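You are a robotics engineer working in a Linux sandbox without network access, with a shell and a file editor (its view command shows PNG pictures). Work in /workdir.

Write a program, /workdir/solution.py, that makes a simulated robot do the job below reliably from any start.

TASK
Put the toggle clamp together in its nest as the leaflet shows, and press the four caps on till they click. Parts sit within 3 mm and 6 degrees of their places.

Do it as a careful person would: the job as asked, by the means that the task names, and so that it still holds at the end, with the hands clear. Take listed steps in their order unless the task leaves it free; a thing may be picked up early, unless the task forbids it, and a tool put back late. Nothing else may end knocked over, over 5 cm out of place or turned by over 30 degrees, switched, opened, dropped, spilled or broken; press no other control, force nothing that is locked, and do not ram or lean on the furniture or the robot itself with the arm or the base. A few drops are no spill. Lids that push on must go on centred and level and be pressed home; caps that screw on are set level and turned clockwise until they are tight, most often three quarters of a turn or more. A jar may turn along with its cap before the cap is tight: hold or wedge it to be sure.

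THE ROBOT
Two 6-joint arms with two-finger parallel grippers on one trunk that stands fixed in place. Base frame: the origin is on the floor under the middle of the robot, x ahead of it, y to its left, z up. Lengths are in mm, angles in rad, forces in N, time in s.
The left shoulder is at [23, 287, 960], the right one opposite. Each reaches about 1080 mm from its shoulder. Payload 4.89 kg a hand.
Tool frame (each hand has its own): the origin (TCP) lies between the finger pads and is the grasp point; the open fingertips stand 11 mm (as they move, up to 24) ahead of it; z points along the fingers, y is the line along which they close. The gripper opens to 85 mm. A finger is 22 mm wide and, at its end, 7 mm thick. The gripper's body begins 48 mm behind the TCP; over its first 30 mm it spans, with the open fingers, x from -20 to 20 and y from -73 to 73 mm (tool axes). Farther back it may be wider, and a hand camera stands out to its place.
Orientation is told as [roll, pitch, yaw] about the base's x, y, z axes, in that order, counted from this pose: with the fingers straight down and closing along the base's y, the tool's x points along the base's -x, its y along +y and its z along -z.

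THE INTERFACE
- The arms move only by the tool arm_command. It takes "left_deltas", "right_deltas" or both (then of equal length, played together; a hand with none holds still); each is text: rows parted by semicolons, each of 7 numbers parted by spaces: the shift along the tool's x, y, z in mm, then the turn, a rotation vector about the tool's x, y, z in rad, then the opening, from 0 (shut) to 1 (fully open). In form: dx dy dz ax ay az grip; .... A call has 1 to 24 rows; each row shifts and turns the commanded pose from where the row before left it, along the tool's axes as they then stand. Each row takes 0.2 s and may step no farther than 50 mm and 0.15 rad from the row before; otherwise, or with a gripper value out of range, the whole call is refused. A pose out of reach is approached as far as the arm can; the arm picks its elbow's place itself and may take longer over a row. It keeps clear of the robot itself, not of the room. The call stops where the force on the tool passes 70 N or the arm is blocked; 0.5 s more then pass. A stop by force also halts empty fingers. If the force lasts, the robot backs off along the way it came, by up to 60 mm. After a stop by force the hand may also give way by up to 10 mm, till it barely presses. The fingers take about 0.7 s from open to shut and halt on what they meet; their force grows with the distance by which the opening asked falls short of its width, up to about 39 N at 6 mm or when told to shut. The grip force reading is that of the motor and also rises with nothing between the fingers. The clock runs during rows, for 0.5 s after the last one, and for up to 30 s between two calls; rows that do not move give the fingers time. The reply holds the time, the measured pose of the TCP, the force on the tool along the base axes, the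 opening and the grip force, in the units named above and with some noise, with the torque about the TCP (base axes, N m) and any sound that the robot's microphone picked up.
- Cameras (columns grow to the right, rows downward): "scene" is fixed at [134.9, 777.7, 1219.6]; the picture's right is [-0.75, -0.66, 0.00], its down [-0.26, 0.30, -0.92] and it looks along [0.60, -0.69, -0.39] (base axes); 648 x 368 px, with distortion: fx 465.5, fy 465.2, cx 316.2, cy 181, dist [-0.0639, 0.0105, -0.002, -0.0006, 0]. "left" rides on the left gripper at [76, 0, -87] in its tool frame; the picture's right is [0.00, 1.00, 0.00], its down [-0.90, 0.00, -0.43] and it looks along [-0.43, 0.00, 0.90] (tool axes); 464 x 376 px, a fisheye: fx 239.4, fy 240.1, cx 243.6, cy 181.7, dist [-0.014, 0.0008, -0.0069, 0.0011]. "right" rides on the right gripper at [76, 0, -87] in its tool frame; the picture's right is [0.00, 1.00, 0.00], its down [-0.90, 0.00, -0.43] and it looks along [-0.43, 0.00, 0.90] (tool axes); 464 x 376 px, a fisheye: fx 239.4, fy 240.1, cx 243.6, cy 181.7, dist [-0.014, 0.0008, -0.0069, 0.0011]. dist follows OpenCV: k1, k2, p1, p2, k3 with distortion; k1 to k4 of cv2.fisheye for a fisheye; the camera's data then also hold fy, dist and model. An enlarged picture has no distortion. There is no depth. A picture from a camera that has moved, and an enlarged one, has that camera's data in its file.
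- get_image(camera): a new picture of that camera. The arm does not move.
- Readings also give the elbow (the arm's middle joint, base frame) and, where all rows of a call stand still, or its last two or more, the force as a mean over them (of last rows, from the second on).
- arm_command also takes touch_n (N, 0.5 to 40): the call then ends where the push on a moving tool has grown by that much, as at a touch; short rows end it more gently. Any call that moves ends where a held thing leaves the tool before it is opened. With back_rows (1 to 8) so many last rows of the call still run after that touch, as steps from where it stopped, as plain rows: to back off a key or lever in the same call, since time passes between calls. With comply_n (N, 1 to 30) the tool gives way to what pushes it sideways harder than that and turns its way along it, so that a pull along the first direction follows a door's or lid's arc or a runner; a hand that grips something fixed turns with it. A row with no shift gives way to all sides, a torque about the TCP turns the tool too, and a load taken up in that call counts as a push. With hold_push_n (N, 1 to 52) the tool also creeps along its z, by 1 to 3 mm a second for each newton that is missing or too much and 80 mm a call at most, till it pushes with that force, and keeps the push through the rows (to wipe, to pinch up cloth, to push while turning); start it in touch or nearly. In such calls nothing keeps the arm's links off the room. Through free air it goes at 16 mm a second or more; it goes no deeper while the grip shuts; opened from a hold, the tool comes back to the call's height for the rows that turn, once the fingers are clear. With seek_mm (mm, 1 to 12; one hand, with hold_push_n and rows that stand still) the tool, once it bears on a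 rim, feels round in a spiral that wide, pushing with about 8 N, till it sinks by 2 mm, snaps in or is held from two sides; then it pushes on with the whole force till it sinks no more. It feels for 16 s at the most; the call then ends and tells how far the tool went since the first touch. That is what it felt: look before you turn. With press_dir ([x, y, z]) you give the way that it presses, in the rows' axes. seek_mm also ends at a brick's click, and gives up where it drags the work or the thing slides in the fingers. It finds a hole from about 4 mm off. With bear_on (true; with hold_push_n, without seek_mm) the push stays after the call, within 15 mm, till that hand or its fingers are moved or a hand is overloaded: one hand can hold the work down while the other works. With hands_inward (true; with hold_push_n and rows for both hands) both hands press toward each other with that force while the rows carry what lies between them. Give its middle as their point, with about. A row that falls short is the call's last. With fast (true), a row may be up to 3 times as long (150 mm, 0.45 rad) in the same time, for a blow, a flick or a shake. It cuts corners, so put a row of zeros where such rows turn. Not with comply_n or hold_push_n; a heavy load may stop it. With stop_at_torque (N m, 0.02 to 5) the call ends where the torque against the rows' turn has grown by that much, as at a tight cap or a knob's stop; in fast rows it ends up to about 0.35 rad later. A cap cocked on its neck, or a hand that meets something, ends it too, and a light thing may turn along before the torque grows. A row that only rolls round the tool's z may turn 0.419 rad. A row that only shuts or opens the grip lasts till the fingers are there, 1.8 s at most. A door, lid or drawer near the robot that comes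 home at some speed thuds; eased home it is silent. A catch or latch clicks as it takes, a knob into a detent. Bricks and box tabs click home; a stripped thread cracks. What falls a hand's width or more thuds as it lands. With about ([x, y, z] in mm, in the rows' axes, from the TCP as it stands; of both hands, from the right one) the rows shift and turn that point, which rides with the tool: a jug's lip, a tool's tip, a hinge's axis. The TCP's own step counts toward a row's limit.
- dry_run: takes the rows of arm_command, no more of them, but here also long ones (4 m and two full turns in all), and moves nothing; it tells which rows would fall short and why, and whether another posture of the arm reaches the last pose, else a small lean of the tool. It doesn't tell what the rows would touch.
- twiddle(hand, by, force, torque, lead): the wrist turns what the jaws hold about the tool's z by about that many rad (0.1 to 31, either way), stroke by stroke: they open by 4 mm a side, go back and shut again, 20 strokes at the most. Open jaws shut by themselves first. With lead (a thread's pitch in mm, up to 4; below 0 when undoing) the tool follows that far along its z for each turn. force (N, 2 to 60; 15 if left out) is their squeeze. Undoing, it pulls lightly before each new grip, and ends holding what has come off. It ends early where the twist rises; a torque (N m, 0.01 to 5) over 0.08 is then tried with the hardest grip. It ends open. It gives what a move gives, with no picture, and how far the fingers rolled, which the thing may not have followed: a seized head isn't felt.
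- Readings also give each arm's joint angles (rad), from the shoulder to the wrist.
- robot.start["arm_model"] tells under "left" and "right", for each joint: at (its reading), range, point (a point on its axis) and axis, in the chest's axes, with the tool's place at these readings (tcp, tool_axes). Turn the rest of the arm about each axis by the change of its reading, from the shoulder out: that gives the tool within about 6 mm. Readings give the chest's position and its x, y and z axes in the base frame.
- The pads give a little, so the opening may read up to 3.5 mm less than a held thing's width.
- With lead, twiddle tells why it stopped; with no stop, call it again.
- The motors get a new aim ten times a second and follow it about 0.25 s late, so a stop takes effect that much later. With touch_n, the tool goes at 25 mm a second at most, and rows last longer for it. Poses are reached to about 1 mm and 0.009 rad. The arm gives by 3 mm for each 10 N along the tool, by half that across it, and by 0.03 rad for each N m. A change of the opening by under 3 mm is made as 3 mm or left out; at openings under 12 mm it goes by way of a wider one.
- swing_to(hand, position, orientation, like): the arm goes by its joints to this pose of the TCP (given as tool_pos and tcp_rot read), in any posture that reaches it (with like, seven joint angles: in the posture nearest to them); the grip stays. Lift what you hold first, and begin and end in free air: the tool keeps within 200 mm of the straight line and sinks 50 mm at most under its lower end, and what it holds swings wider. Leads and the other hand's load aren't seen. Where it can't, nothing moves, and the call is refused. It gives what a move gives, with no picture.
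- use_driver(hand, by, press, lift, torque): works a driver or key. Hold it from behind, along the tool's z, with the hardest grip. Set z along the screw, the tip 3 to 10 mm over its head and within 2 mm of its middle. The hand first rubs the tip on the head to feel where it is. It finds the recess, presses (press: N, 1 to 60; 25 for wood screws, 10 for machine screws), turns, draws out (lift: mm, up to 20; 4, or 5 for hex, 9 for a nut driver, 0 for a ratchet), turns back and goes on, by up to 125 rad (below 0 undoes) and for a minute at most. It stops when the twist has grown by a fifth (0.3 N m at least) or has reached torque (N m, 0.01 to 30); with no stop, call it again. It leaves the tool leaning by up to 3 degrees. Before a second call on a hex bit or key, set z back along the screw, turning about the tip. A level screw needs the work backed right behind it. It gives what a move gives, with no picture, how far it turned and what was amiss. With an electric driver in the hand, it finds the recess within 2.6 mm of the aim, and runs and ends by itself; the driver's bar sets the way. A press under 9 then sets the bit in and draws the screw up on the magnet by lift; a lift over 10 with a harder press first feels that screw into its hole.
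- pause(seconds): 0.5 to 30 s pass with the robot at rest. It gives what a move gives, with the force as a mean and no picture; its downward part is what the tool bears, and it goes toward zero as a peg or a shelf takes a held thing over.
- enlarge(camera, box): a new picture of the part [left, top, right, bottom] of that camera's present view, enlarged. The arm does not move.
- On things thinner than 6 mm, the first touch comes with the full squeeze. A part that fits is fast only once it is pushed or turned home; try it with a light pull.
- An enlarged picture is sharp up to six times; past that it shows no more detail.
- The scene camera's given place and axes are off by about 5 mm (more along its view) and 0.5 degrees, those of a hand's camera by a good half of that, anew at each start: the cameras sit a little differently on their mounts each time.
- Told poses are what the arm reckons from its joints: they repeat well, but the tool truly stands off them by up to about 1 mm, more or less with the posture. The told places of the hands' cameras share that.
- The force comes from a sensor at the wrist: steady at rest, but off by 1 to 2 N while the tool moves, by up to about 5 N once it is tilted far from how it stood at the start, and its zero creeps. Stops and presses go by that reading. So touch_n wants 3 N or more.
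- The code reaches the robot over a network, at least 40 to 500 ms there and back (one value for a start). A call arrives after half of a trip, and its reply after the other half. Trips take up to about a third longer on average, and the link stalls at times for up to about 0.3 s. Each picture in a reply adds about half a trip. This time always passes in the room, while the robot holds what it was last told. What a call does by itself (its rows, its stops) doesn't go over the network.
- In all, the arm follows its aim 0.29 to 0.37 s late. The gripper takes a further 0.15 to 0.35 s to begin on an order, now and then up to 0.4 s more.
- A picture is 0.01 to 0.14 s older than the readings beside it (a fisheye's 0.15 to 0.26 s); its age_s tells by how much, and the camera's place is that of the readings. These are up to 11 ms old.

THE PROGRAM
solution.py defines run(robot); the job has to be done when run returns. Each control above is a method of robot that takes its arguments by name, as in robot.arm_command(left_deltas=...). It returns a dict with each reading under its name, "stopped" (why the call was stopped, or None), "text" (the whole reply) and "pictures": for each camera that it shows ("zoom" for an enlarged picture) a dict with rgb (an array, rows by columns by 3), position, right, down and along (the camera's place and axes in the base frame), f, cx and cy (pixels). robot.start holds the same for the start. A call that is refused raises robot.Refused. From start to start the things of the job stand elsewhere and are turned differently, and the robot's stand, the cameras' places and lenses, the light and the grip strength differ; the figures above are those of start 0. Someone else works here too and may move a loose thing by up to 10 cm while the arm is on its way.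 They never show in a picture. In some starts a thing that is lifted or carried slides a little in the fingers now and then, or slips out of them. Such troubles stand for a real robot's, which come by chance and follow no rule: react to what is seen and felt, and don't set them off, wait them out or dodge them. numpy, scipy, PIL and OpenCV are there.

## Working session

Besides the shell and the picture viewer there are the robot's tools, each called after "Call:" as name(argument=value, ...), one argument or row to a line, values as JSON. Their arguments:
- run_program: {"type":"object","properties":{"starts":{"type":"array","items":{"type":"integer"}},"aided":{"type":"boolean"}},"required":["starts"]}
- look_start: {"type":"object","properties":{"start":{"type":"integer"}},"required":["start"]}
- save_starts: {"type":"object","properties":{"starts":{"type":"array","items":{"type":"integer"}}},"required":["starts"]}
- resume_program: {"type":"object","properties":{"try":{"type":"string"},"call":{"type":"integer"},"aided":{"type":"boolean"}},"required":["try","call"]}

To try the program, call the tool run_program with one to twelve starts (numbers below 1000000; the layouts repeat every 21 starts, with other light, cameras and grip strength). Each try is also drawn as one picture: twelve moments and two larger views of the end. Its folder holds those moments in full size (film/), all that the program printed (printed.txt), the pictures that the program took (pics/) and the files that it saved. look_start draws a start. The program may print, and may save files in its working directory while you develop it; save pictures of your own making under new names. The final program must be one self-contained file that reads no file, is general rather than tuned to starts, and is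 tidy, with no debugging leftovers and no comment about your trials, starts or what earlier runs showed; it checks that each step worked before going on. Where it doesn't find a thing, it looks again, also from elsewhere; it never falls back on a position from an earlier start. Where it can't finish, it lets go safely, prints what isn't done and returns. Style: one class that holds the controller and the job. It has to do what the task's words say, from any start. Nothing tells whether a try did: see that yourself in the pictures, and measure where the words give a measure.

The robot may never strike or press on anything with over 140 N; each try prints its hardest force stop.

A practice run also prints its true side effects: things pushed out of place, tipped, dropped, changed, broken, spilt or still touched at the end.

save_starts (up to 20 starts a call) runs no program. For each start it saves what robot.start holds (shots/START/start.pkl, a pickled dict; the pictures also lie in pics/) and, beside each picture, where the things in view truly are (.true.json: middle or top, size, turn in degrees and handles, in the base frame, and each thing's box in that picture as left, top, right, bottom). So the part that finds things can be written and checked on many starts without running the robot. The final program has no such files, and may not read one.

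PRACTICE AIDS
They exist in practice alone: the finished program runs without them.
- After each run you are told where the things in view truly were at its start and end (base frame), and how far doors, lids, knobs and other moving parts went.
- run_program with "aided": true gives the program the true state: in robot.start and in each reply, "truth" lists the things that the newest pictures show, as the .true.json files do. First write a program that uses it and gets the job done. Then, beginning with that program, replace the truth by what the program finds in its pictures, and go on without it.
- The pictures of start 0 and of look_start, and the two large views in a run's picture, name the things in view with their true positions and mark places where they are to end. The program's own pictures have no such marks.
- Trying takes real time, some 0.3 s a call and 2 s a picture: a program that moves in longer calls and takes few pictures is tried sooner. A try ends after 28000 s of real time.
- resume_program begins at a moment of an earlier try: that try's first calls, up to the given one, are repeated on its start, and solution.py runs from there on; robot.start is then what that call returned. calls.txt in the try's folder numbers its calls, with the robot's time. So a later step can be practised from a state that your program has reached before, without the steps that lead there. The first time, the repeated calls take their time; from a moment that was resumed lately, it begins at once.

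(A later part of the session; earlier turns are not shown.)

View /tmp/m.png

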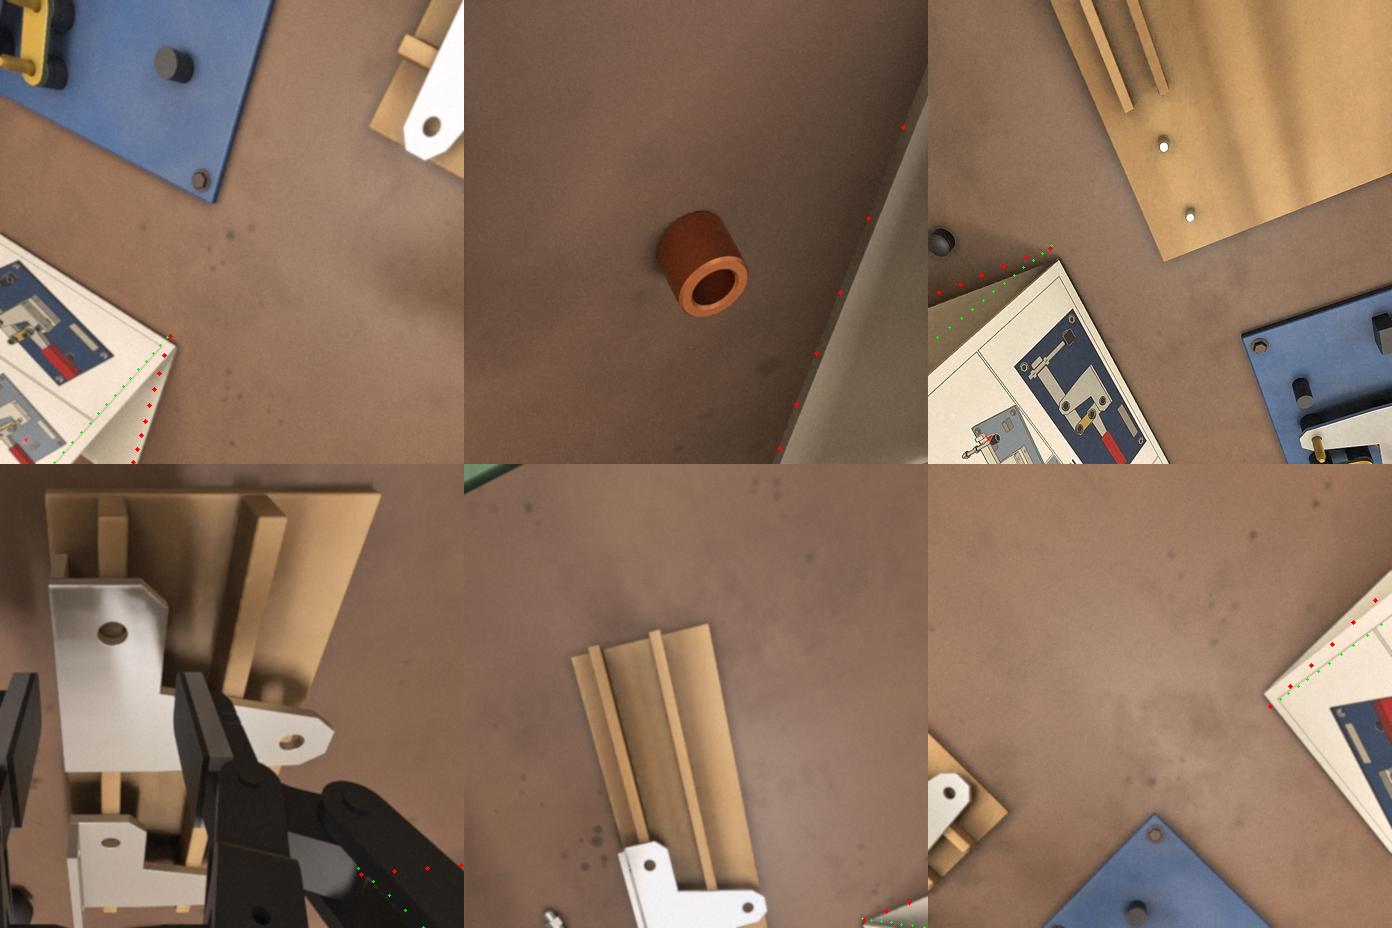

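```bash
cd /workdir; W=210 dev/lg 013_start75 296 322 | cut -c1-200; echo; W=210 dev/lg 013_start80 146 196; echo;  W=170 dev/lg 013_start82 396 435; echo; for s in 66 78 79 73 74 75 76 80 82; do W=170 dev/lg 013_start$s | awk '/STEP spindle/{p=1} p' | grep -E "arm shift|inserted|INSERT|TOUCH|seated" | awk '{ if ($0 ~ /TOUCH/) t++; else printf "%s | ", $0 } END {print "touches", t}'; done
```

```text
296 pinpoint [-0.1 0. 0.9] [0.4 0.3 0.1] 0.99 z -4.0
298 reached [-0.4 -0.3 -0.1]
300 picked 24.1
303 in hand [-0.1 0.7 -0.1] [0.1 0.1 0.1] 0.98
305 REPLY {'touch_n': 5} | stopped in row 6 (right hand): TOUCH; the commanded pose now lies on the row's line, as far along as the tool got
306 REPLY {'hold_push_n': 10, 'seek_mm': 3} | the right tool went since the first touch: [-0.5, 2.7, -13.7] / stopped in row 4 (right hand): it sank and bears again, or is held from two sides; the com
306 INSERT FAILED [-2.2 1.4 12.8] [0.3, 0.3, 1.3]
310 in hand [0. -0.2 0.] [0.1 0. 0.1] 0.96
312 REPLY {'touch_n': 5} | stopped in row 15 (right hand): TOUCH; the commanded pose now lies on the row's line, as far along as the tool got
313 REPLY {'hold_push_n': 10, 'seek_mm': 3} | the right tool went since the first touch: [-1.8, 0.4, -11.6] / stopped in row 4 (right hand): it sank and bears again, or is held from two sides; the com
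314 inserted [0. -1.9 1.3] [1.1, 0.3, 0.5]
318 seated handle [-0.1 -0.4 0.2] [0.1 0.2 -0.4] 0.94
318 STEP arm [0. 68. 24.]
320 MOVE arm right final cost 0.7 fall 0 from [-206. -179. -2.] tilts [1, 0]

146 seated pin [0.4 0. 0.6] [0. 0. -0.] 1.0
146 STEP pin [50. 66. 13.]
148 MOVE pin right final cost 0.5 fall 0 from [86. 170. 10.] tilts [0, 0]
151 pinpoint [-0.2 -0. 1.8] [0. 0. 0.] 0.98 z -6.1
153 reached [0. -0.3 0.2]
155 picked 8.1
158 in hand [-3.9 -0.7 3.] [0.9 -5.1 1.7] 0.99
160 REPLY {'touch_n': 5} | stopped in row 8 (right hand): TOUCH; the commanded pose now lies on the row's line, as far along as the tool got
161 REPLY {'hold_push_n': 10, 'seek_mm': 3} | the right tool went since the first touch: [-0.6, 2.6, 0.0]
161 INSERT FAILED [-0.9 -1.7 5.2] [-3.0, -1.5, 9.4]
165 in hand [0.1 0.2 0.] [0.1 -0. -0.1] 0.97
167 REPLY {'touch_n': 5} | stopped in row 9 (right hand): TOUCH; the commanded pose now lies on the row's line, as far along as the tool got
168 REPLY {'hold_push_n': 10, 'seek_mm': 3} | the right tool went since the first touch: [2.8, 0.6, -0.1]
168 INSERT FAILED [-2.3 2. 4.9] [0.4, 2.5, 6.9]
173 REPLY {'touch_n': 4.0} | stopped in row 21 (right hand): TOUCH; the commanded pose now lies on the row's line, as far along as the tool got
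175 set down pin [84. 171. 8.] off [-1.3 0.5 -1.9]
177 STOCK - [('pin', 84, 171, 8)] + [('pin', 85, 165, 10)]
177 MOVE pin right final cost 0.6 fall 0 from [85. 165. 10.] tilts [0, 0]
180 pinpoint [0.5 0.4 1.5] [0. 0. 0.] 0.9 z -6.5
182 reached [-0.2 -0.4 0.1]
184 picked 8.1
187 in hand [0.1 -0.9 0.1] [-0.1 -0.1 0.1] 0.89
189 REPLY {'touch_n': 5} | stopped in row 10 (right hand): TOUCH; the commanded pose now lies on the row's line, as far along as the tool got
189 inserted [-0.6 0.2 1.2] [0.1, -0.5, 0.9]
193 seated pin [0.1 0.1 0.3] [0.1 0. 0.] 1.0
193 STEP lower cheek [0. 0. 20.]

396 MOVE spindle right final cost 0.7 fall 0 from [-210. -112. 1.] tilts [2, 0]
399 pinpoint [-0. 0.1 0.1] [0. -0. -0.7] 0.76 z -0.4
401 reached [-0.2 -0.8 0.1]
403 picked 8.0
406 in hand [-0.4 0.3 -0.3] [-0. -0.3 0.] 0.93
410 REPLY {'touch_n': 3} | stopped in row 12 (right hand): TOUCH; the commanded pose now lies on the row's line, as far along as the tool got
413 REPLY {'touch_n': 3} | stopped in row 6 (right hand): TOUCH; the commanded pose now lies on the row's line, as far along as the tool got
416 REPLY {'touch_n': 3} | stopped in row 6 (right hand): TOUCH; the commanded pose now lies on the row's line, as far along as the tool got
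419 REPLY {'touch_n': 3} | stopped in row 4 (right hand): TOUCH; the commanded pose now lies on the row's line, as far along as the tool got
422 REPLY {'touch_n': 3} | stopped in row 6 (right hand): TOUCH; the commanded pose now lies on the row's line, as far along as the tool got
422 INSERT FAILED [0.3 -2.6 12.3] [0.0, 0.7, -0.7]
426 in hand [0.2 -0. 0.1] [0.1 -0.4 -0.1] 0.9
430 inserted [-0.5 0.5 0.3] [-0.2, 0.5, 1.5]
434 seated spindle [-0.8 0.9 0.5] [0.6 -6.5 -0.8] 0.89
435 END

touches 
466 inserted [-0.6 -0. 1.4] [0.3, 0.0, 0.7] | 470 seated spindle [-0.9 0.7 0.5] [-0. -0. 0.1] 0.83 | touches 1
495 inserted [-0.2 -0.4 0.4] [-0.2, 0.3, 0.6] | 499 seated spindle [-0.2 0.3 0.1] [0.5 -0. 0.2] 0.82 | touches 1
429 inserted [0.5 0.7 0.7] [0.7, -0.8, 0.6] | 433 seated spindle [0.6 1.3 0.4] [0.2 0. 0.1] 0.84 | touches 2
420 inserted [0.6 -1.3 1.1] [0.5, -0.3, 2.5] | 424 seated spindle [0.9 -1. 0.5] [0.5 0. 1.1] 0.88 | touches 3
486 inserted [0.3 0.2 0.5] [-1.5, 0.8, 0.7] | 490 seated spindle [-0.3 -0. 0.7] [0.3 -0. -0.3] 0.84 | touches 
434 inserted [-0. -0.8 0.5] [-1.0, -0.5, 2.0] | 438 seated spindle [0.6 -1. 0.5] [0.5 0. 1.1] 0.85 | touches 5
453 inserted [1.1 -0.2 2.] [-0.6, -0.3, 0.7] | 457 seated spindle [1.1 0.4 0.9] [0.3 0. 1.] 0.8 | touches 3
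422 INSERT FAILED [0.3 -2.6 12.3] [0.0, 0.7, -0.7] | 430 inserted [-0.5 0.5 0.3] [-0.2, 0.5, 1.5] | 434 seated spindle [-0.8 0.9 0.5] [0.6 -6.5 -0.8] 0.89 | touches 5
```

```bash
cd /workdir; wc -l src/*.py; cat src/10_head.py
```

```text
  431 src/10_head.py
  291 src/20_vision.py
  136 src/30_motion.py
  191 src/40_looking.py
  221 src/50_finding.py
  119 src/60_planning.py
  289 src/70_job.py
    4 src/90_run.py
 1682 total
"""Assemble the toggle clamp in its nest, in the order of the leaflet.

Lengths are in mm, angles in rad and poses are 4 x 4 matrices. The nest's frame has its origin on the
plate under socket A, x along the plate toward the spindle's block, y away from the label and z up.
"""
from functools import cache, reduce
from itertools import product
from types import SimpleNamespace

import cv2
import numpy as np
from scipy.optimize import least_squares
from scipy.spatial.transform import Rotation

HANDS = ("right", "left")
UP = np.array([0.0, 0.0, 1.0])
FINGERS_DOWN = np.diag([-1.0, 1.0, -1.0])
FULL_GAP = 85.0
NOMINAL_BENCH_HEIGHT = 740.0
BENCH_BROWN = np.array([144.0, 109.0, 86.0])
WALL_GAP = 10.0  # between the bench and the walls
LEAFLET_OUTLINE, LEAFLET_SLOPE = ((-210, 0), (210, 0), (210, 297), (-210, 297)), np.radians(60)
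PLATE = 8.0  # thickness of the nest's plate and of the parts board
SOCKETS = {"A": (0.0, 0.0), "B": (-1.0, 33.0), "C": (0.0, 68.0), "D": (50.0, 66.0)}
SOCKET_FLOOR, PIN_TIP = 13.0, 49.0
FIXTURES, SMALL = ("board", "rest"), ("pin", "bush", "cap")
TILTS = {"pin": (0, 95.8), "bush": (0, 90), "cap": (0, 90, 180), "lower cheek": (-9,), "spindle": (92,)}  # at rest, degrees
ROUND = (*SMALL, "spindle")
GRIPS = {  # a point between the pads, the turn that lays y along the closing line, the width, the faces' extents in x and z
    "pin": [((0, 0, 19), (0, 0, 0), 8, (0, 0), (-12, 12))],
    "bush": [((0, 0, 6), (0, 0, 0), 14, (0, 0), (-6, 6))],
    "cap": [((0, 0, 6), (0, 0, 0), 16, (0, 0), (-6, 5.5))],
    "spindle": [((0, 0, -39), (0, 0, 0), 8, (0, 0), (-20, 20))],
    "link": [((0, 17.5, 4), (0, 0, np.pi / 2), 19, (-17, 17), (-4, 2))],
    "lower cheek": [((9, -1.5, 2), (0, 0, 0), 35, (-18, 16), (-2, 2))],
    "upper cheek": [((32, -17, 12), (0, 0, 0), 4, (-30, 30), (-8, 7))],
    "arm": [((x, -1.7, 6), (0, 0, 0), 22.5, (-20, 20), (-6, 6)) for x in (40, 60)],
    "handle": [((-0.2, 7, 6), (0, 0, np.pi / 2), 23.7, (-12, 13), (-6, 6))],
}
ROUGH_GRIPS = {  # good enough to shift a part, not to fit it
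    "bush": [((0, 0, 6), (np.pi / 2, 0, 0), 12, (-5, 5), (-5, 5))],
    "cap": [((0, 0, 6.5), (np.pi / 2, 0, 0), 13, (-2, 2), (-2, 2))],
    "arm": [((x, -1.7, 6), (0, 0, 0), 22.5, (-20, 20), (-6, 6)) for x in (22, 80, 100)],
    "handle": [((-66, 33, 6), (0, 0, 0), 22, (-20, 12), (-7, 7))],
    "lower cheek": [((0, y, 2), (bank, 0, 0), width, (-9, 25), (top - 4, top))
                    for bank, y, width, top in ((-0.3, -1.5, 36, -3), (-0.14, -1.5, 36, 0), (0.14, -2, 37, 0), (0.3, -3, 38, -3))],
}
CAMERA_SPREAD = (2, 2, 3, 0.005, 0.005, 0.005)  # how far a hand camera may sit from its told place
PLAY = 3.0  # between each open finger and the part
TOUCH = 4.0  # N
CRUISE = 72.0  # no part reaches this height, so hands travel above it

ARM_BASE = {"left": np.array([60.0, 420.0, 960.0]), "right": np.array([60.0, -420.0, 960.0])}
WRIST_OFFSET = {"left": -134.0, "right": 134.0}
UPPER_ARM, FOREARM, WRIST_LINK, WRIST_TO_TCP = 425.0, 392.0, 100.0, 242.0
ARM_RADIUS = 62.0
TUCKED = (-0.2, 1.9, 0.0, 0.0)  # shoulder, elbow, pitch and bank of an arm that is drawn back


# ---------------------------------------------------------------- poses

def turn(x=0.0, y=0.0, z=0.0):
    """The rotation matrix of a rotation vector."""
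    return cv2.Rodrigues(np.array([x, y, z], float))[0]


def angles(rotation):
    """The rotation vector of a rotation matrix."""
    return Rotation.from_matrix(rotation).as_rotvec()


def pose(place=(0, 0, 0), rotation=np.eye(3)):
    result = np.eye(4)
    result[:3, :3], result[:3, 3] = rotation, place
    return result


def shifted(poses, by):
    result = np.array(poses)
    result[..., :3, 3] += by
    return result


def carry(frame, points):
    return np.asarray(points, float) @ frame[:3, :3].T + frame[:3, 3]


def carry_all(frames, points):
    return points @ frames[:, :3, :3].transpose(0, 2, 1) + frames[:, None, :3, 3]


def unit(vectors):
    return vectors / np.maximum(np.linalg.norm(vectors, axis=-1, keepdims=True), 1e-9)


def ramp(values, low, high):
    return np.clip((values - low) / (high - low), 0, 1)


def circle(count):
    return np.arange(count) * 2 * np.pi / count


def disc(radius):
    return np.uint8(np.hypot(*np.mgrid[-int(radius):int(radius) + 1, -int(radius):int(radius) + 1]) <= radius + 0.3)


inverse = np.linalg.inv
length = np.linalg.norm


def seat(socket, z, rotation=np.eye(3)):
    return pose((*SOCKETS[socket], z), rotation)


STEPS = [*(("pin", seat(socket, SOCKET_FLOOR)) for socket in "ABCD"),
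         ("lower cheek", seat("A", 20)), ("link", seat("B", 20, turn(z=-1 / 35))),
         ("bush", seat("A", 24)), ("bush", seat("D", 24)),
         ("handle", seat("A", 24)), ("arm", seat("C", 24)),
         ("link", seat("B", 36, turn(z=-1 / 35))), ("upper cheek", seat("A", 36)),
         *(("cap", seat(socket, 40)) for socket in "ABCD"),
         ("spindle", pose((130.4, 66, 30), turn(x=-np.pi / 2)))]


# ---------------------------------------------------------------- shapes

def trace(corners, step, closed=True):
    """Evenly spread points along a polygon, and its direction at each."""
    corners = np.asarray(corners, float)
    points, ways = [], []
    for a, b in zip(corners if closed else corners[:-1], np.roll(corners, -1, 0)):
        count = max(1, round(length(b - a) / step))
        points.append(a + (np.arange(count)[:, None] + 0.5) / count * (b - a))
        ways.append(np.tile(unit(b - a), (count, 1)))
    return np.vstack(points), np.vstack(ways)


def ring(radius, centre=(0, 0), count=24):
    return np.add(centre, radius * np.c_[np.cos(circle(count)), np.sin(circle(count))])


def box(x0, x1, y0, y1):
    return [(x0, y0), (x1, y0), (x1, y1), (x0, y1)]


def at_height(points, z):
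    return np.c_[points, np.full(len(points), float(z))]


def stencil(outlines):
    """A test for points that lie clearly within the first outline and outside the others."""
    low, high = np.min(outlines[0], 0) - 1, np.max(outlines[0], 0) + 1
    scale = min(8.0, 900 / max(high - low))
    mask = np.zeros(np.ceil((high - low) * scale).astype(int)[::-1], np.uint8)
    for index, outline in enumerate(outlines):
        cv2.fillPoly(mask, [np.int32((np.array(outline) - low) * scale * 16)], int(index == 0), shift=4)
    mask = cv2.erode(mask, np.ones((5, 5), np.uint8)).astype(bool)

    def within(x, y):
        column = np.clip((x - low[0]) * scale + 0.5, 0, mask.shape[1] - 1).astype(int)
        return mask[np.clip((y - low[1]) * scale + 0.5, 0, mask.shape[0] - 1).astype(int), column]
    return within


def prism(colour, outline, z0, z1, holes=(), step=2.5, rims=None):
    """A plate with round holes (x, y, radius). Its edges at the heights rims are looked for in pictures."""
    loops = [np.array(outline, float)] + [ring(r, (x, y)) for x, y, r in holes]
    within = stencil(loops)
    low, high = loops[0].min(0), loops[0].max(0)
    grain = max(0.7, max(high - low) / 450)
    x, y = np.meshgrid(np.arange(low[0], high[0], grain), np.arange(low[1], high[1], grain))
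    face = np.c_[x.ravel(), y.ravel()][within(x, y).ravel()]
    wall = np.vstack([trace(loop, grain)[0] for loop in loops])
    skin = [at_height(face, z0), at_height(face, z1)] + [at_height(wall, z) for z in np.arange(z0, z1 + 0.1, 0.8)]
    edges = [(at_height(p, z), at_height(way, 0)) for p, way in (trace(loop, step) for loop in loops)
             for z in ((z0, z1) if rims is None else rims)]
    return SimpleNamespace(colour=colour, skin=np.vstack(skin), edges=edges, flanks=[],
                           holds=lambda p: within(p[..., 0], p[..., 1]) & (p[..., 2] > z0 + 0.2) & (p[..., 2] < z1 - 0.2))


def lathe(colour, profile, rims, centre=(0, 0)):
    """A turned body: its profile (radius, z) runs up the outside; the rims are looked for in pictures."""
    profile = np.array(profile, float)
    within = stencil([profile if profile[:, 0].min() > 0 else np.where(profile == 0, (-2, 0), profile)])
    skin = [at_height(ring(r, centre, int(9 * r) + 1), z) for r, z in trace(profile, 0.7)[0] if r > 0]
    edges = []
    for r, z in rims:
        points, ways = trace(ring(r, centre, max(12, round(4 * r))), np.inf)
        edges.append((at_height(centre + r * unit(points - centre), z), at_height(ways, 0)))
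    flanks = [trace((a, b), 1.5, False) for a, b in zip(profile, profile[1:]) if b[1] - a[1] > 2.5 and a[0] > 0]
    return SimpleNamespace(colour=colour, skin=np.vstack(skin), edges=edges, flanks=flanks, centre=np.array(centre),
                           holds=lambda p: within(np.hypot(p[..., 0] - centre[0], p[..., 1] - centre[1]), p[..., 2]))


def thinned(points, step):
    return points[np.unique(np.round(points / step) @ (1, 4096, 4096 ** 2), return_index=True)[1]]


def shape(*solids):
    skin = np.vstack([solid.skin for solid in solids])
    middle = (skin.min(0) + skin.max(0)) / 2
    edges = [edge for solid in solids for edge in solid.edges]
    return SimpleNamespace(solids=solids, skin=skin, middle=middle, radius=length(skin - middle, axis=1).max(),
                           sparse=thinned(skin, 3),
                           points=np.vstack([e[0] for e in edges]), ways=np.vstack([e[1] for e in edges]))


def post(radius, top, centre):
    return lathe("dark", [(0, 0), (radius, 0), (radius, top), (0, top)], [(radius, top)], centre)


def build_shapes():
    """The parts and fixtures, each in its own frame. A flat part's origin lies under one of its holes."""
    cheek = [(-17, -19), (67, -19), (67, 16), (63.2, 72), (56.2, 79.5), (44, 79.5), (37, 72), (25, 16), (-9, 16), (-17, 8)]
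    cheek_holes = [(0, 0, 4.4), (50, 66, 4.4)]
    flange = box(-17, 67, -19, -15)
    link = [(9.5 * np.cos(a), 9.5 * np.sin(a) + (35 if k < 9 else 0))
            for k, a in enumerate(np.r_[np.linspace(0, np.pi, 9), np.linspace(np.pi, 2 * np.pi, 9)])]
    arm = [(-11, -5), (-4, -13), (126, -13), (126, 9), (-4, 10), (-11, 5)]
    handle = [(-12, -5), (-5.5, -12), (5, -12), (12, -5), (11.5, 39), (5.5, 45), (-12, 45), (-12, 41), (-50.5, 40.5),
              (-50.5, 25.5), (-12, 21)]
    sleeve = [(-135, 25), (-132, 22), (-53.5, 22), (-50.5, 25), (-50.5, 41), (-53.5, 44), (-132, 44), (-135, 41)]
    socket = [(0, 0), (10.4, 0), (10.4, 20), (6.9, 20), (6.9, SOCKET_FLOOR), (0, SOCKET_FLOOR)]
    nut = [(4, 0), (6.8, 0), (6.8, 6.7), (4, 6.7)]
    return {
        "pin": shape(lathe("brass", [(0, 0), (6.55, 0), (6.55, 6.1), (4, 6.1), (4, 31), (2.25, 36), (0, 36)],
                           [(6.55, 0), (6.55, 6.1), (2.25, 36)])),
        "bush": shape(lathe("bronze", [(4.4, 0), (7, 0), (7, 12), (4.4, 12)],
                            [(6.9, 0.2), (6.9, 11.8), (4.7, 0.2), (4.7, 11.8)])),
        "cap": shape(lathe("dark", [(4.3, 0), (8, 0), (8, 11.5), (4, 12.7), (0, 13), (0, 11), (4.3, 11)],
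                           [(7.9, 0.1), (8, 11.5), (4.5, 0)])),
        "link": shape(prism("brass", link, 0, 4, [(0, 0, 4.4), (0, 35, 4.4)], step=2)),
        "lower cheek": shape(prism("steel", cheek, 0, 4, cheek_holes, rims=[4]),
                             prism("steel", flange, -15, 0.5, rims=[-15], step=5)),
        "upper cheek": shape(prism("steel", cheek, 0, 4, cheek_holes, rims=[4]),
                             prism("steel", flange, 3.5, 19, rims=[19], step=4)),
        "arm": shape(prism("steel", arm, 0, 12, [(0, 0, 4.4), (50, -2, 7.4)], rims=[12]),
                     prism("steel", box(125, 136, -13, 9), 0, 2, rims=[]),
                     prism("steel", box(134.8, 144, -13, 9), 0, 12, rims=[12])),
        "handle": shape(prism("steel", handle, 0, 12, [(0, 0, 7.4), (-1, 33, 4.4)], rims=[12], step=2),
                        prism("red", sleeve, -3, 15, rims=[13.5], step=6)),
        "spindle": shape(lathe("dark", [(0, -83), (8, -83), (10, -81), (10, -65), (6, -60), (0, -60)], [(8, -83), (6, -60)]),
                         lathe("steel", [(0, -61), (4, -61), (4, 25.3), (0, 25.3)], [(3.8, 25.3)]),
                         *(lathe("steel", np.add(nut, (0, z)), [(6.5, z), (6.5, z + 6.7)]) for z in (-18.4, 11.7))),
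        "nest": shape(prism("blue", box(-145, 159.5, -40, 100), -PLATE, 0, rims=[-0.3], step=8),
                      *(lathe("dark", socket, [(10.37, 20), (6.9, 20)], centre) for centre in SOCKETS.values()),
                      post(7, 20.4, (49.2, 5.1)), post(7, 24.3, (97.4, 66.1)), post(8, 20.8, (-100, 33.4)),
                      prism("dark", box(118.3, 141.9, -9.7, 2.3), 0, 19.8, rims=[19.8]),
                      prism("steel", box(-114, -36, -34, -16), -1, 0.2, rims=[]),
                      *(prism("dark", ring(7, centre), 0, 6, rims=[]) for centre in product((-133, 149), (-28, 88.5)))),
        "board": shape(prism("wood", box(-100, 100, -85, 85), 0, PLATE, rims=[PLATE], step=8),
                       *(prism("wood", box(-4, 96, y - 3, y + 3), 0, 18, rims=[18], step=8) for y in (44, 66)),
                       *(prism("steel", ring(3, (x, 56), 8), 0, 18, rims=[18]) for x in (-74, -29))),
        "rest": shape(prism("wood", box(-120, 120, -50, 50), 0, 4, rims=[4], step=8),
                      *(prism("wood", box(-120, 120, y - 4, y + 4), 0, 24, rims=[24], step=8) for y in (-30, 12))),
        "bench": shape(prism("bench", box(-590, 610, -220, 480), -PLATE - 3, -PLATE, rims=[-PLATE], step=20)),
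        "leaflet": shape(prism("steel", LEAFLET_OUTLINE, -3, 0, rims=[0], step=8)),
    }


def fingertip(gap):
    """How far the fingertips stand ahead of the TCP at an opening."""
    return np.sqrt(57.15 ** 2 - (gap / 2 - 5.8) ** 2) - 32.55


def gripper_boxes(gap):
    """The gripper as boxes [[low corner], [high corner]] in the tool's frame."""
    tip, inner = fingertip(gap), gap / 2
    finger = np.array([[(-11, inner, tip - 37.5), (11, inner + 7, tip)],
                       [(-7.5, inner + 6, tip - 42), (7.5, inner + 13.5, tip - 6)],
                       [(-19.5, inner, tip - 65), (19.5, inner + 16, tip - 38)],
                       [(-14, inner + 14, tip - 70), (14, inner + 34, tip - 44)]])
    body = [[(-20, -42, -100), (20, 42, -48)], [(-14, -73, -95), (14, 73, -52)], [(-38, -38, -215), (38, 38, -100)],
            [(-57, -17, -122), (-28, 17, -82)], [(38, -6, -127), (70, 6, -103)], [(65, -15, -118), (98, 15, -83)]]
    return np.concatenate([finger, np.sort(finger * (1, -1, 1), axis=1), body])


def box_skin(corners, step):
    axes = [np.linspace(a, b, int(np.ceil((b - a) / step)) + 1) for a, b in zip(*corners)]
    points = np.stack(np.meshgrid(*axes), -1).reshape(-1, 3)
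    return points[((points == corners[0]) | (points == corners[1])).any(1)]


@cache
def gripper_skin(width):
    """Points on the gripper, both shut on a part of this width and opened around it."""
    return np.vstack([box_skin(corners, step) for gap in (width, width + 2 * PLAY)
                      for corners, step in zip(gripper_boxes(gap), 2 * [4, 5, 8, 9] + 6 * [14])])


def fingertip_corners(width):
    sides = (-width / 2 - PLAY - 7, -width / 2, width / 2, width / 2 + PLAY + 7)
    return at_height(np.array(list(product((-11, 0, 11), sides))), fingertip(width + 2 * PLAY))


def holds_for(name, form, grip, handicap):
    """The poses of the tool, in a part's frame, that take it by a grip, and what speaks against each."""
    centre, axes, width, along, up = grip[0], turn(*grip[1]), *grip[2:]
    leans = circle(48) if name in ROUND else np.radians(np.arange(-45, 46, 5))
    pad = np.array(list(product(np.arange(-9, 9.1, 2.25), (0.4, 1.2, 2.2, 3.3, 4.5, 6, 8.5, 11))))
    faces = np.mgrid[along[0]:along[1] + 0.1:1, 0:1, up[0]:up[1] + 0.1:0.5].reshape(3, -1).T
    body = (thinned(form.skin, 2) - centre) @ axes
    body = body[np.abs(body[:, 1]) < width / 2 + 40]
    boxes = gripper_boxes(width + 2 * PLAY)[[0, 1, 2, 8]] + [(-1.5, 0, 0), (1.5, 0, 0.5)]
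    boxes[0, 0, 1] -= PLAY - 0.9
    tools, costs = [], []
    for rotation in turns(leans, 1) @ FINGERS_DOWN:
        places = np.c_[pad[:, 0], 0 * pad[:, 0], fingertip(width) - pad[:, 1]]
        touched, skin = faces @ rotation + places[:, None], body @ rotation + places[:, None]
        bite = np.minimum(11 - np.abs(touched[..., 0]), fingertip(width) - touched[..., 2])
        skin[..., 1] = np.abs(skin[..., 1])
        free = ~np.any([((skin > low) & (skin < high)).all(2).any(1) for low, high in boxes], 0)
        for place, depth in zip(places[free & (bite.max(1) > 1.95)], bite[free & (bite.max(1) > 1.95)]):
            contact = faces[depth > 0.3]
            lever = length(centre + axes @ contact.mean(0) - form.sparse.mean(0))
            costs.append(handicap + 2 / depth.max() + 5 / (length(np.ptp(contact, axis=0)) + 0.5) + lever / 100)
            tools.append(pose(centre, axes @ rotation) @ pose(-place))
    flips = [np.eye(4)] if name in ROUND else [np.eye(4), pose(rotation=turn(z=np.pi))]
    return SimpleNamespace(tools=np.vstack([tools @ flip for flip in flips]), costs=np.tile(costs, len(flips)), width=width)


def along_pads(tool):
    """The steepest way up that keeps to the plane of the finger pads."""
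    return unit(UP - tool[2, 1] * tool[:3, 1])


def twins(name, frame):
    """The poses at which a part looks as it does at frame."""
    if name in ROUND:
        spins = circle(48) if abs(frame[2, 2]) > 0.7 else circle(2) + np.arctan2(frame[2, 1], frame[2, 0])
        frames = np.array([frame @ pose(rotation=turn(z=spin)) for spin in spins])
        return np.vstack([frames, frames @ pose((0, 0, 12), turn(y=np.pi))]) if name == "bush" else frames
    return np.array([frame, frame @ pose((0, 35, 0), turn(z=np.pi))] if name == "link" else [frame])


def outline_from(form, eye):
    """The edges and flanks of a shape, seen from eye (in the shape's frame): points and directions."""
    points, ways = [form.points], [form.ways]
    for solid in form.solids:
        for spots, slopes in solid.flanks:
            off = eye[:2] - solid.centre
            cosine = (spots[:, 0] + slopes[:, 0] / slopes[:, 1] * (eye[2] - spots[:, 1])) / max(length(off), 1e-6)
            seen = np.abs(cosine) < 0.9
            for side in (-1, 1):
                azimuth = np.arctan2(off[1], off[0]) + side * np.arccos(cosine[seen])
                out = np.c_[np.cos(azimuth), np.sin(azimuth)]
                points.append(np.c_[solid.centre + out * spots[seen, :1], spots[seen, 1]])
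                ways.append(np.c_[out * slopes[seen, :1], slopes[seen, 1]])
    return np.vstack(points), np.vstack(ways)


def pose_gap(form, first, second):
    """How far a shape's points lie apart at two poses, at the most. A round shape's spin does not count."""
    points = form.sparse * UP if all(solid.flanks for solid in form.solids) else form.sparse
    return length(carry(first, points) - carry(second, points), axis=1).max()


def lies_in(part, seat):
    """Whether a part lies in a seat. The upper cheek tips about its two pins till the caps hold it down."""
    if part.name == "upper cheek":
        holes = at_height([SOCKETS["A"], SOCKETS["D"]], 0)
        return length(carry(part.frame, holes) - carry(seat, holes), axis=1).max() < 4.5
    return pose_gap(part.form, seat, part.frame) < 3


def hidden_by(form, frame, points, eye):
    """Which of the points a shape at the pose frame hides from eye."""
    back = inverse(frame)
    points, eye = carry(back, points), carry(back, eye)
    steps = np.r_[0.7, 1.3, np.arange(2, 16), np.arange(16, 75, 2.5)]
    rays = points[:, None] + steps[:, None] * unit(eye - points)[:, None]
    return np.any([solid.holds(rays).any(1) for solid in form.solids], 0)


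# ---------------------------------------------------------------- pictures

def camera_pose(picture):
    axes = Rotation.from_matrix(np.c_[picture["right"], picture["down"], picture["along"]])
    return pose(picture["position"], axes.as_matrix())


def project(view, points):
    """The pixels at which a view shows points."""
    x, y, z = np.moveaxis((points - view.camera[:3, 3]) @ view.camera[:3, :3], -1, 0)
    if view.model == "fisheye":
        r = np.hypot(x, y) + 1e-9
        angle = np.minimum(np.arctan2(r, z), 1.4)
        scale = angle * np.polyval(np.r_[view.dist[::-1], 1], angle ** 2) / r
        x, y = x * scale, y * scale
    else:
        x, y = x / np.maximum(z, 1), y / np.maximum(z, 1)
        if view.model == "radial":
            k1, k2, p1, p2, k3 = view.dist
            r2 = np.minimum(x * x + y * y, 2)
            scale = 1 + r2 * (k1 + r2 * (k2 + r2 * k3))
            x, y = x * scale + 2 * p1 * x * y + p2 * (r2 + 2 * x * x), y * scale + p1 * (r2 + 2 * y * y) + 2 * p2 * x * y
    return np.stack([view.cx + view.fx * x, view.cy + view.fy * y], -1)


def sample(image, pixels):
    pixels = np.float32(pixels)
    return cv2.remap(image, pixels[..., 0], pixels[..., 1], cv2.INTER_LINEAR, borderMode=cv2.BORDER_REPLICATE)


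def behind_gripper(view, points, margin=1.0):
    """Which of the points the camera's own gripper hides."""
    hidden = np.zeros(len(points), bool)
    if view.tool is None:
        return hidden
    back = inverse(view.tool)
    eye = carry(back, view.camera[:3, 3])
    way = carry(back, points) - eye
    near = way[:, 0] < -0.5 * way[:, 2]
    way = way[near]
    boxes = gripper_boxes(view.gap)[:10] + margin * np.array([(-1, -0.7, -1), (1, 0.7, 1)])
    crossings = (boxes[:, :, None] - eye) / np.where(np.abs(way) < 1e-6, 1e-6, way)
    enter, leave = crossings.min(1).max(-1), crossings.max(1).min(-1)
    hidden[near] = ((enter < leave) & (enter < 1) & (leave > 0)).any(0)
    return hidden


def in_picture(view, pixels):
    height, width = view.rgb.shape[:2]
    inside = (pixels > 2).all(-1) & (pixels[..., 0] < width - 3) & (pixels[..., 1] < height - 3)
    if view.model == "fisheye":
        inside &= length(pixels - (view.cx, view.cy), axis=-1) < 0.98 * view.fx
    return inside


def visible(view, points):
    return in_picture(view, project(view, points)) & ~behind_gripper(view, points)
```

```bash
cd /workdir; cat src/30_motion.py
```

```text
class ClampAssembler:
    """Finds the parts, plans how to hold them and fits them one by one. Poses are in the nest's frame."""

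    def __init__(self, robot):
        self.robot = robot
        self.readings = robot.start
        self.shapes = build_shapes()
        self.holds, self.rough_holds = (
            {name: [holds_for(name, self.shapes[name], grip, handicap) for grip in table.get(name, ())] for name in GRIPS}
            for table, handicap in ((GRIPS, 0.0), (ROUGH_GRIPS, 0.4)))
        self.base = {camera: np.eye(4) for camera in (*HANDS, "scene")}  # the base frame, as each camera reckons it
        self.correction = {camera: np.eye(4) for camera in self.base}
        self.bench_colour = {camera: np.log(BENCH_BROWN) for camera in self.base}
        self.mount = {hand: inverse(self.tool(hand)) @ camera_pose(robot.start["pictures"][hand]) for hand in HANDS}
        self.aim = {hand: self.tool(hand) for hand in HANDS}  # the commanded poses, in the base frame
        self.gap = {hand: FULL_GAP for hand in HANDS}
        self.hull = np.vstack([box_skin(corners, 40) for corners in gripper_boxes(FULL_GAP)])
        self.bench = None  # its least and greatest x and y
        self.nest = self.thing("nest", np.eye(4))
        self.leaflet = None
        self.things = []
        self.hands = {}  # those that reach the nest, with the views by which each was calibrated
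        self.held = None
        self.lost = []  # places where a part went missing
        self.setbacks = []  # poses of the tool at which taking or fitting a part failed
        self.clicks = 0

    def thing(self, name, frame):
        return SimpleNamespace(name=name, form=self.shapes[name], frame=frame, fitted=False)

    # ------------------------------------------------------------ moving

    def tool(self, hand):
        rotation = Rotation.from_euler("xyz", self.readings[f"{hand}_tcp_rot"]).as_matrix() @ FINGERS_DOWN
        return self.base[hand] @ pose(self.readings[f"{hand}_tool_pos"], rotation)

    def opening(self, hand):
        return self.readings[f"{hand}_gripper_width"]

    def command(self, hand, steps, **options):
        """One call that shifts and turns the commanded pose by steps; return why it stopped, if it did."""
        rows = [(*step[:3, 3], *angles(step[:3, :3]), self.gap[hand] / FULL_GAP) for step in steps]
        text = ";".join(" ".join(f"{value:.5f}" for value in row) for row in rows)
        self.readings = self.robot.arm_command(**{f"{hand}_deltas": text}, **options)
        self.clicks += sum(line.count("snap") for line in self.readings["text"].splitlines() if line.startswith("heard"))
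        aim = reduce(np.matmul, steps, self.aim[hand])
        error = inverse(self.base[hand] @ aim) @ self.tool(hand)
        trust = 1 if self.readings["stopped"] or "hold_push_n" in options or length(error[:3, 3]) > 3 else 0.2
        self.aim[hand] = aim @ pose(trust * error[:3, 3], turn(*trust * angles(error[:3, :3])))
        return self.readings["stopped"]

    def send(self, hand, poses, **options):
        """Lead the tool through poses; return why it stopped, if it did."""
        return self.command(hand, inverse([self.base[hand] @ self.aim[hand], *poses[:-1]]) @ np.array(poses), **options)

    def stand(self, hand, rows=1, **options):
        return self.command(hand, [np.eye(4)] * rows, **options)

    def slide(self, hand, goal, step=40.0, **options):
        """Move in a straight line; return why it stopped, if it did."""
        start = self.tool(hand)
        shift, spin = goal[:3, 3] - start[:3, 3], angles(goal[:3, :3] @ start[:3, :3].T)
        count = int(max(min(length(shift) / step, 22), length(spin) / 0.13)) + 1
        shares = np.arange(1, count + 1) / count
        return self.send(hand, [pose(start[:3, 3] + s * shift, turn(*s * spin) @ start[:3, :3]) for s in shares], **options)

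    def press(self, hand, force, rows, **options):
        """Push straight down with a force."""
        down = self.tool(hand)[:3, :3].T @ -UP
        return self.stand(hand, rows, hold_push_n=force, press_dir=down.tolist(), **options)

    def set_gap(self, hand, gap):
        self.gap[hand] = gap
        self.stand(hand)

    def joints(self, hand, tools):
        return joints_for(hand, inverse(self.base[hand]) @ tools)

    def room_clearance(self, points):
        """How far points lie from the walls, which stand behind the bench and to its right, and from the leaflet."""
        sheet = np.abs(carry(inverse(self.leaflet.frame), points) - self.leaflet.form.middle) - (215, 152, 2)
        walls = (self.bench[1] + WALL_GAP - points[..., :2]).min(-1)
        return np.minimum(walls, length(np.maximum(sheet, 0), axis=-1) - 10)

    def arm_clearance(self, hand, joints):
        """For postures: how clear of the room the arm and its gripper are, and the gripper's lowest height."""
        tools, balls = arm_at(hand, joints)
        balls, hull = carry(self.base[hand], balls), carry_all(self.base[hand] @ tools, self.hull)
        arm = np.minimum(self.room_clearance(balls), balls[..., 2] - 30).min(1) - ARM_RADIUS
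        return np.minimum(arm, self.room_clearance(hull).min(1)), hull[..., 2].min(1)

    def route(self, hand, goal):
        """Poses that lead the tool to a goal by the arm's joints, clear of the room and of the parts."""
        ends = self.joints(hand, np.array([self.tool(hand), goal]))[0]
        load = self.hull[:1] if self.held is None else carry(self.held.in_hand, thinned(self.held.form.sparse, 12))

        def margins(joints):
            room, lowest = self.arm_clearance(hand, joints)
            carried = carry_all(self.base[hand] @ arm_at(hand, joints)[0], load)
            return np.c_[room, self.room_clearance(carried).min(1), lowest - CRUISE, carried[..., 2].min(1) - CRUISE]
        least = np.minimum(margins(ends).min(0) - 2, (8, 8, -4, -4))
        tucked = np.c_[ends[:, 0], np.tile(TUCKED, (2, 1)), ends[:, 5]]
        for first, second in sorted(product((0, 0.1, 0.25, 0.5, 1), repeat=2), key=sum):
            stops = [ends[0], *(ends + np.array([[first], [second]]) * (tucked - ends)), ends[1]]
            joints = np.vstack([np.linspace(a, b, 60) for a, b in zip(stops, stops[1:])])
            if (margins(joints[::2]) >= least).all():
                tools = self.base[hand] @ arm_at(hand, joints)[0]
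                turned = Rotation.from_matrix(tools[1:, :3, :3] @ tools[:-1, :3, :3].transpose(0, 2, 1)).magnitude()
                rows = np.r_[0, np.cumsum(np.maximum(length(np.diff(tools[:, :3, 3], axis=0), axis=1) / 42, turned / 0.13))]
                marks = np.linspace(0, rows[-1], int(rows[-1]) + 2)[1:]
                return list(self.base[hand] @ arm_at(hand, np.array([np.interp(marks, rows, q) for q in joints.T]).T)[0])
        raise RuntimeError(f"the {hand} arm has no free way")

    def travel(self, hand, goal):
        """Go to a goal through free air, with the other arm out of the way, and come to rest there."""
        other = HANDS[hand == "right"]
        for mover, end in ((other, self.parking(other)), (hand, goal)):
            if mover == other and length((self.tool(other) - end)[:3, 3]) < 20:
                continue
            poses = self.route(mover, end) + [end]
            while poses:
                stopped = self.send(mover, poses[:24])
                if stopped and self.held is not None and self.opening(hand) < self.held.width / 2:
                    return
                if stopped or length((self.tool(mover) - poses[:24][-1])[:3, 3]) > 7:
                    raise RuntimeError(f"the {mover} arm did not get through ({stopped or 'it fell short'})")
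                poses = poses[24:]

    def parking(self, hand):
        """A pose drawn back from the bench, turned as far outward as the room allows."""
        outward = -np.sign(WRIST_OFFSET[hand]) * np.arange(0.7, -0.8, -0.1)
        ahead = np.arctan2(*(inverse(self.base["scene"])[:2, 3] - ARM_BASE["left"][:2] * (1, 0))[::-1])
        joints = np.c_[ahead + outward, np.tile((*TUCKED, 0), (len(outward), 1))]
        return self.base[hand] @ arm_at(hand, joints)[0][np.argmax(self.arm_clearance(hand, joints)[0] > 40)]
```

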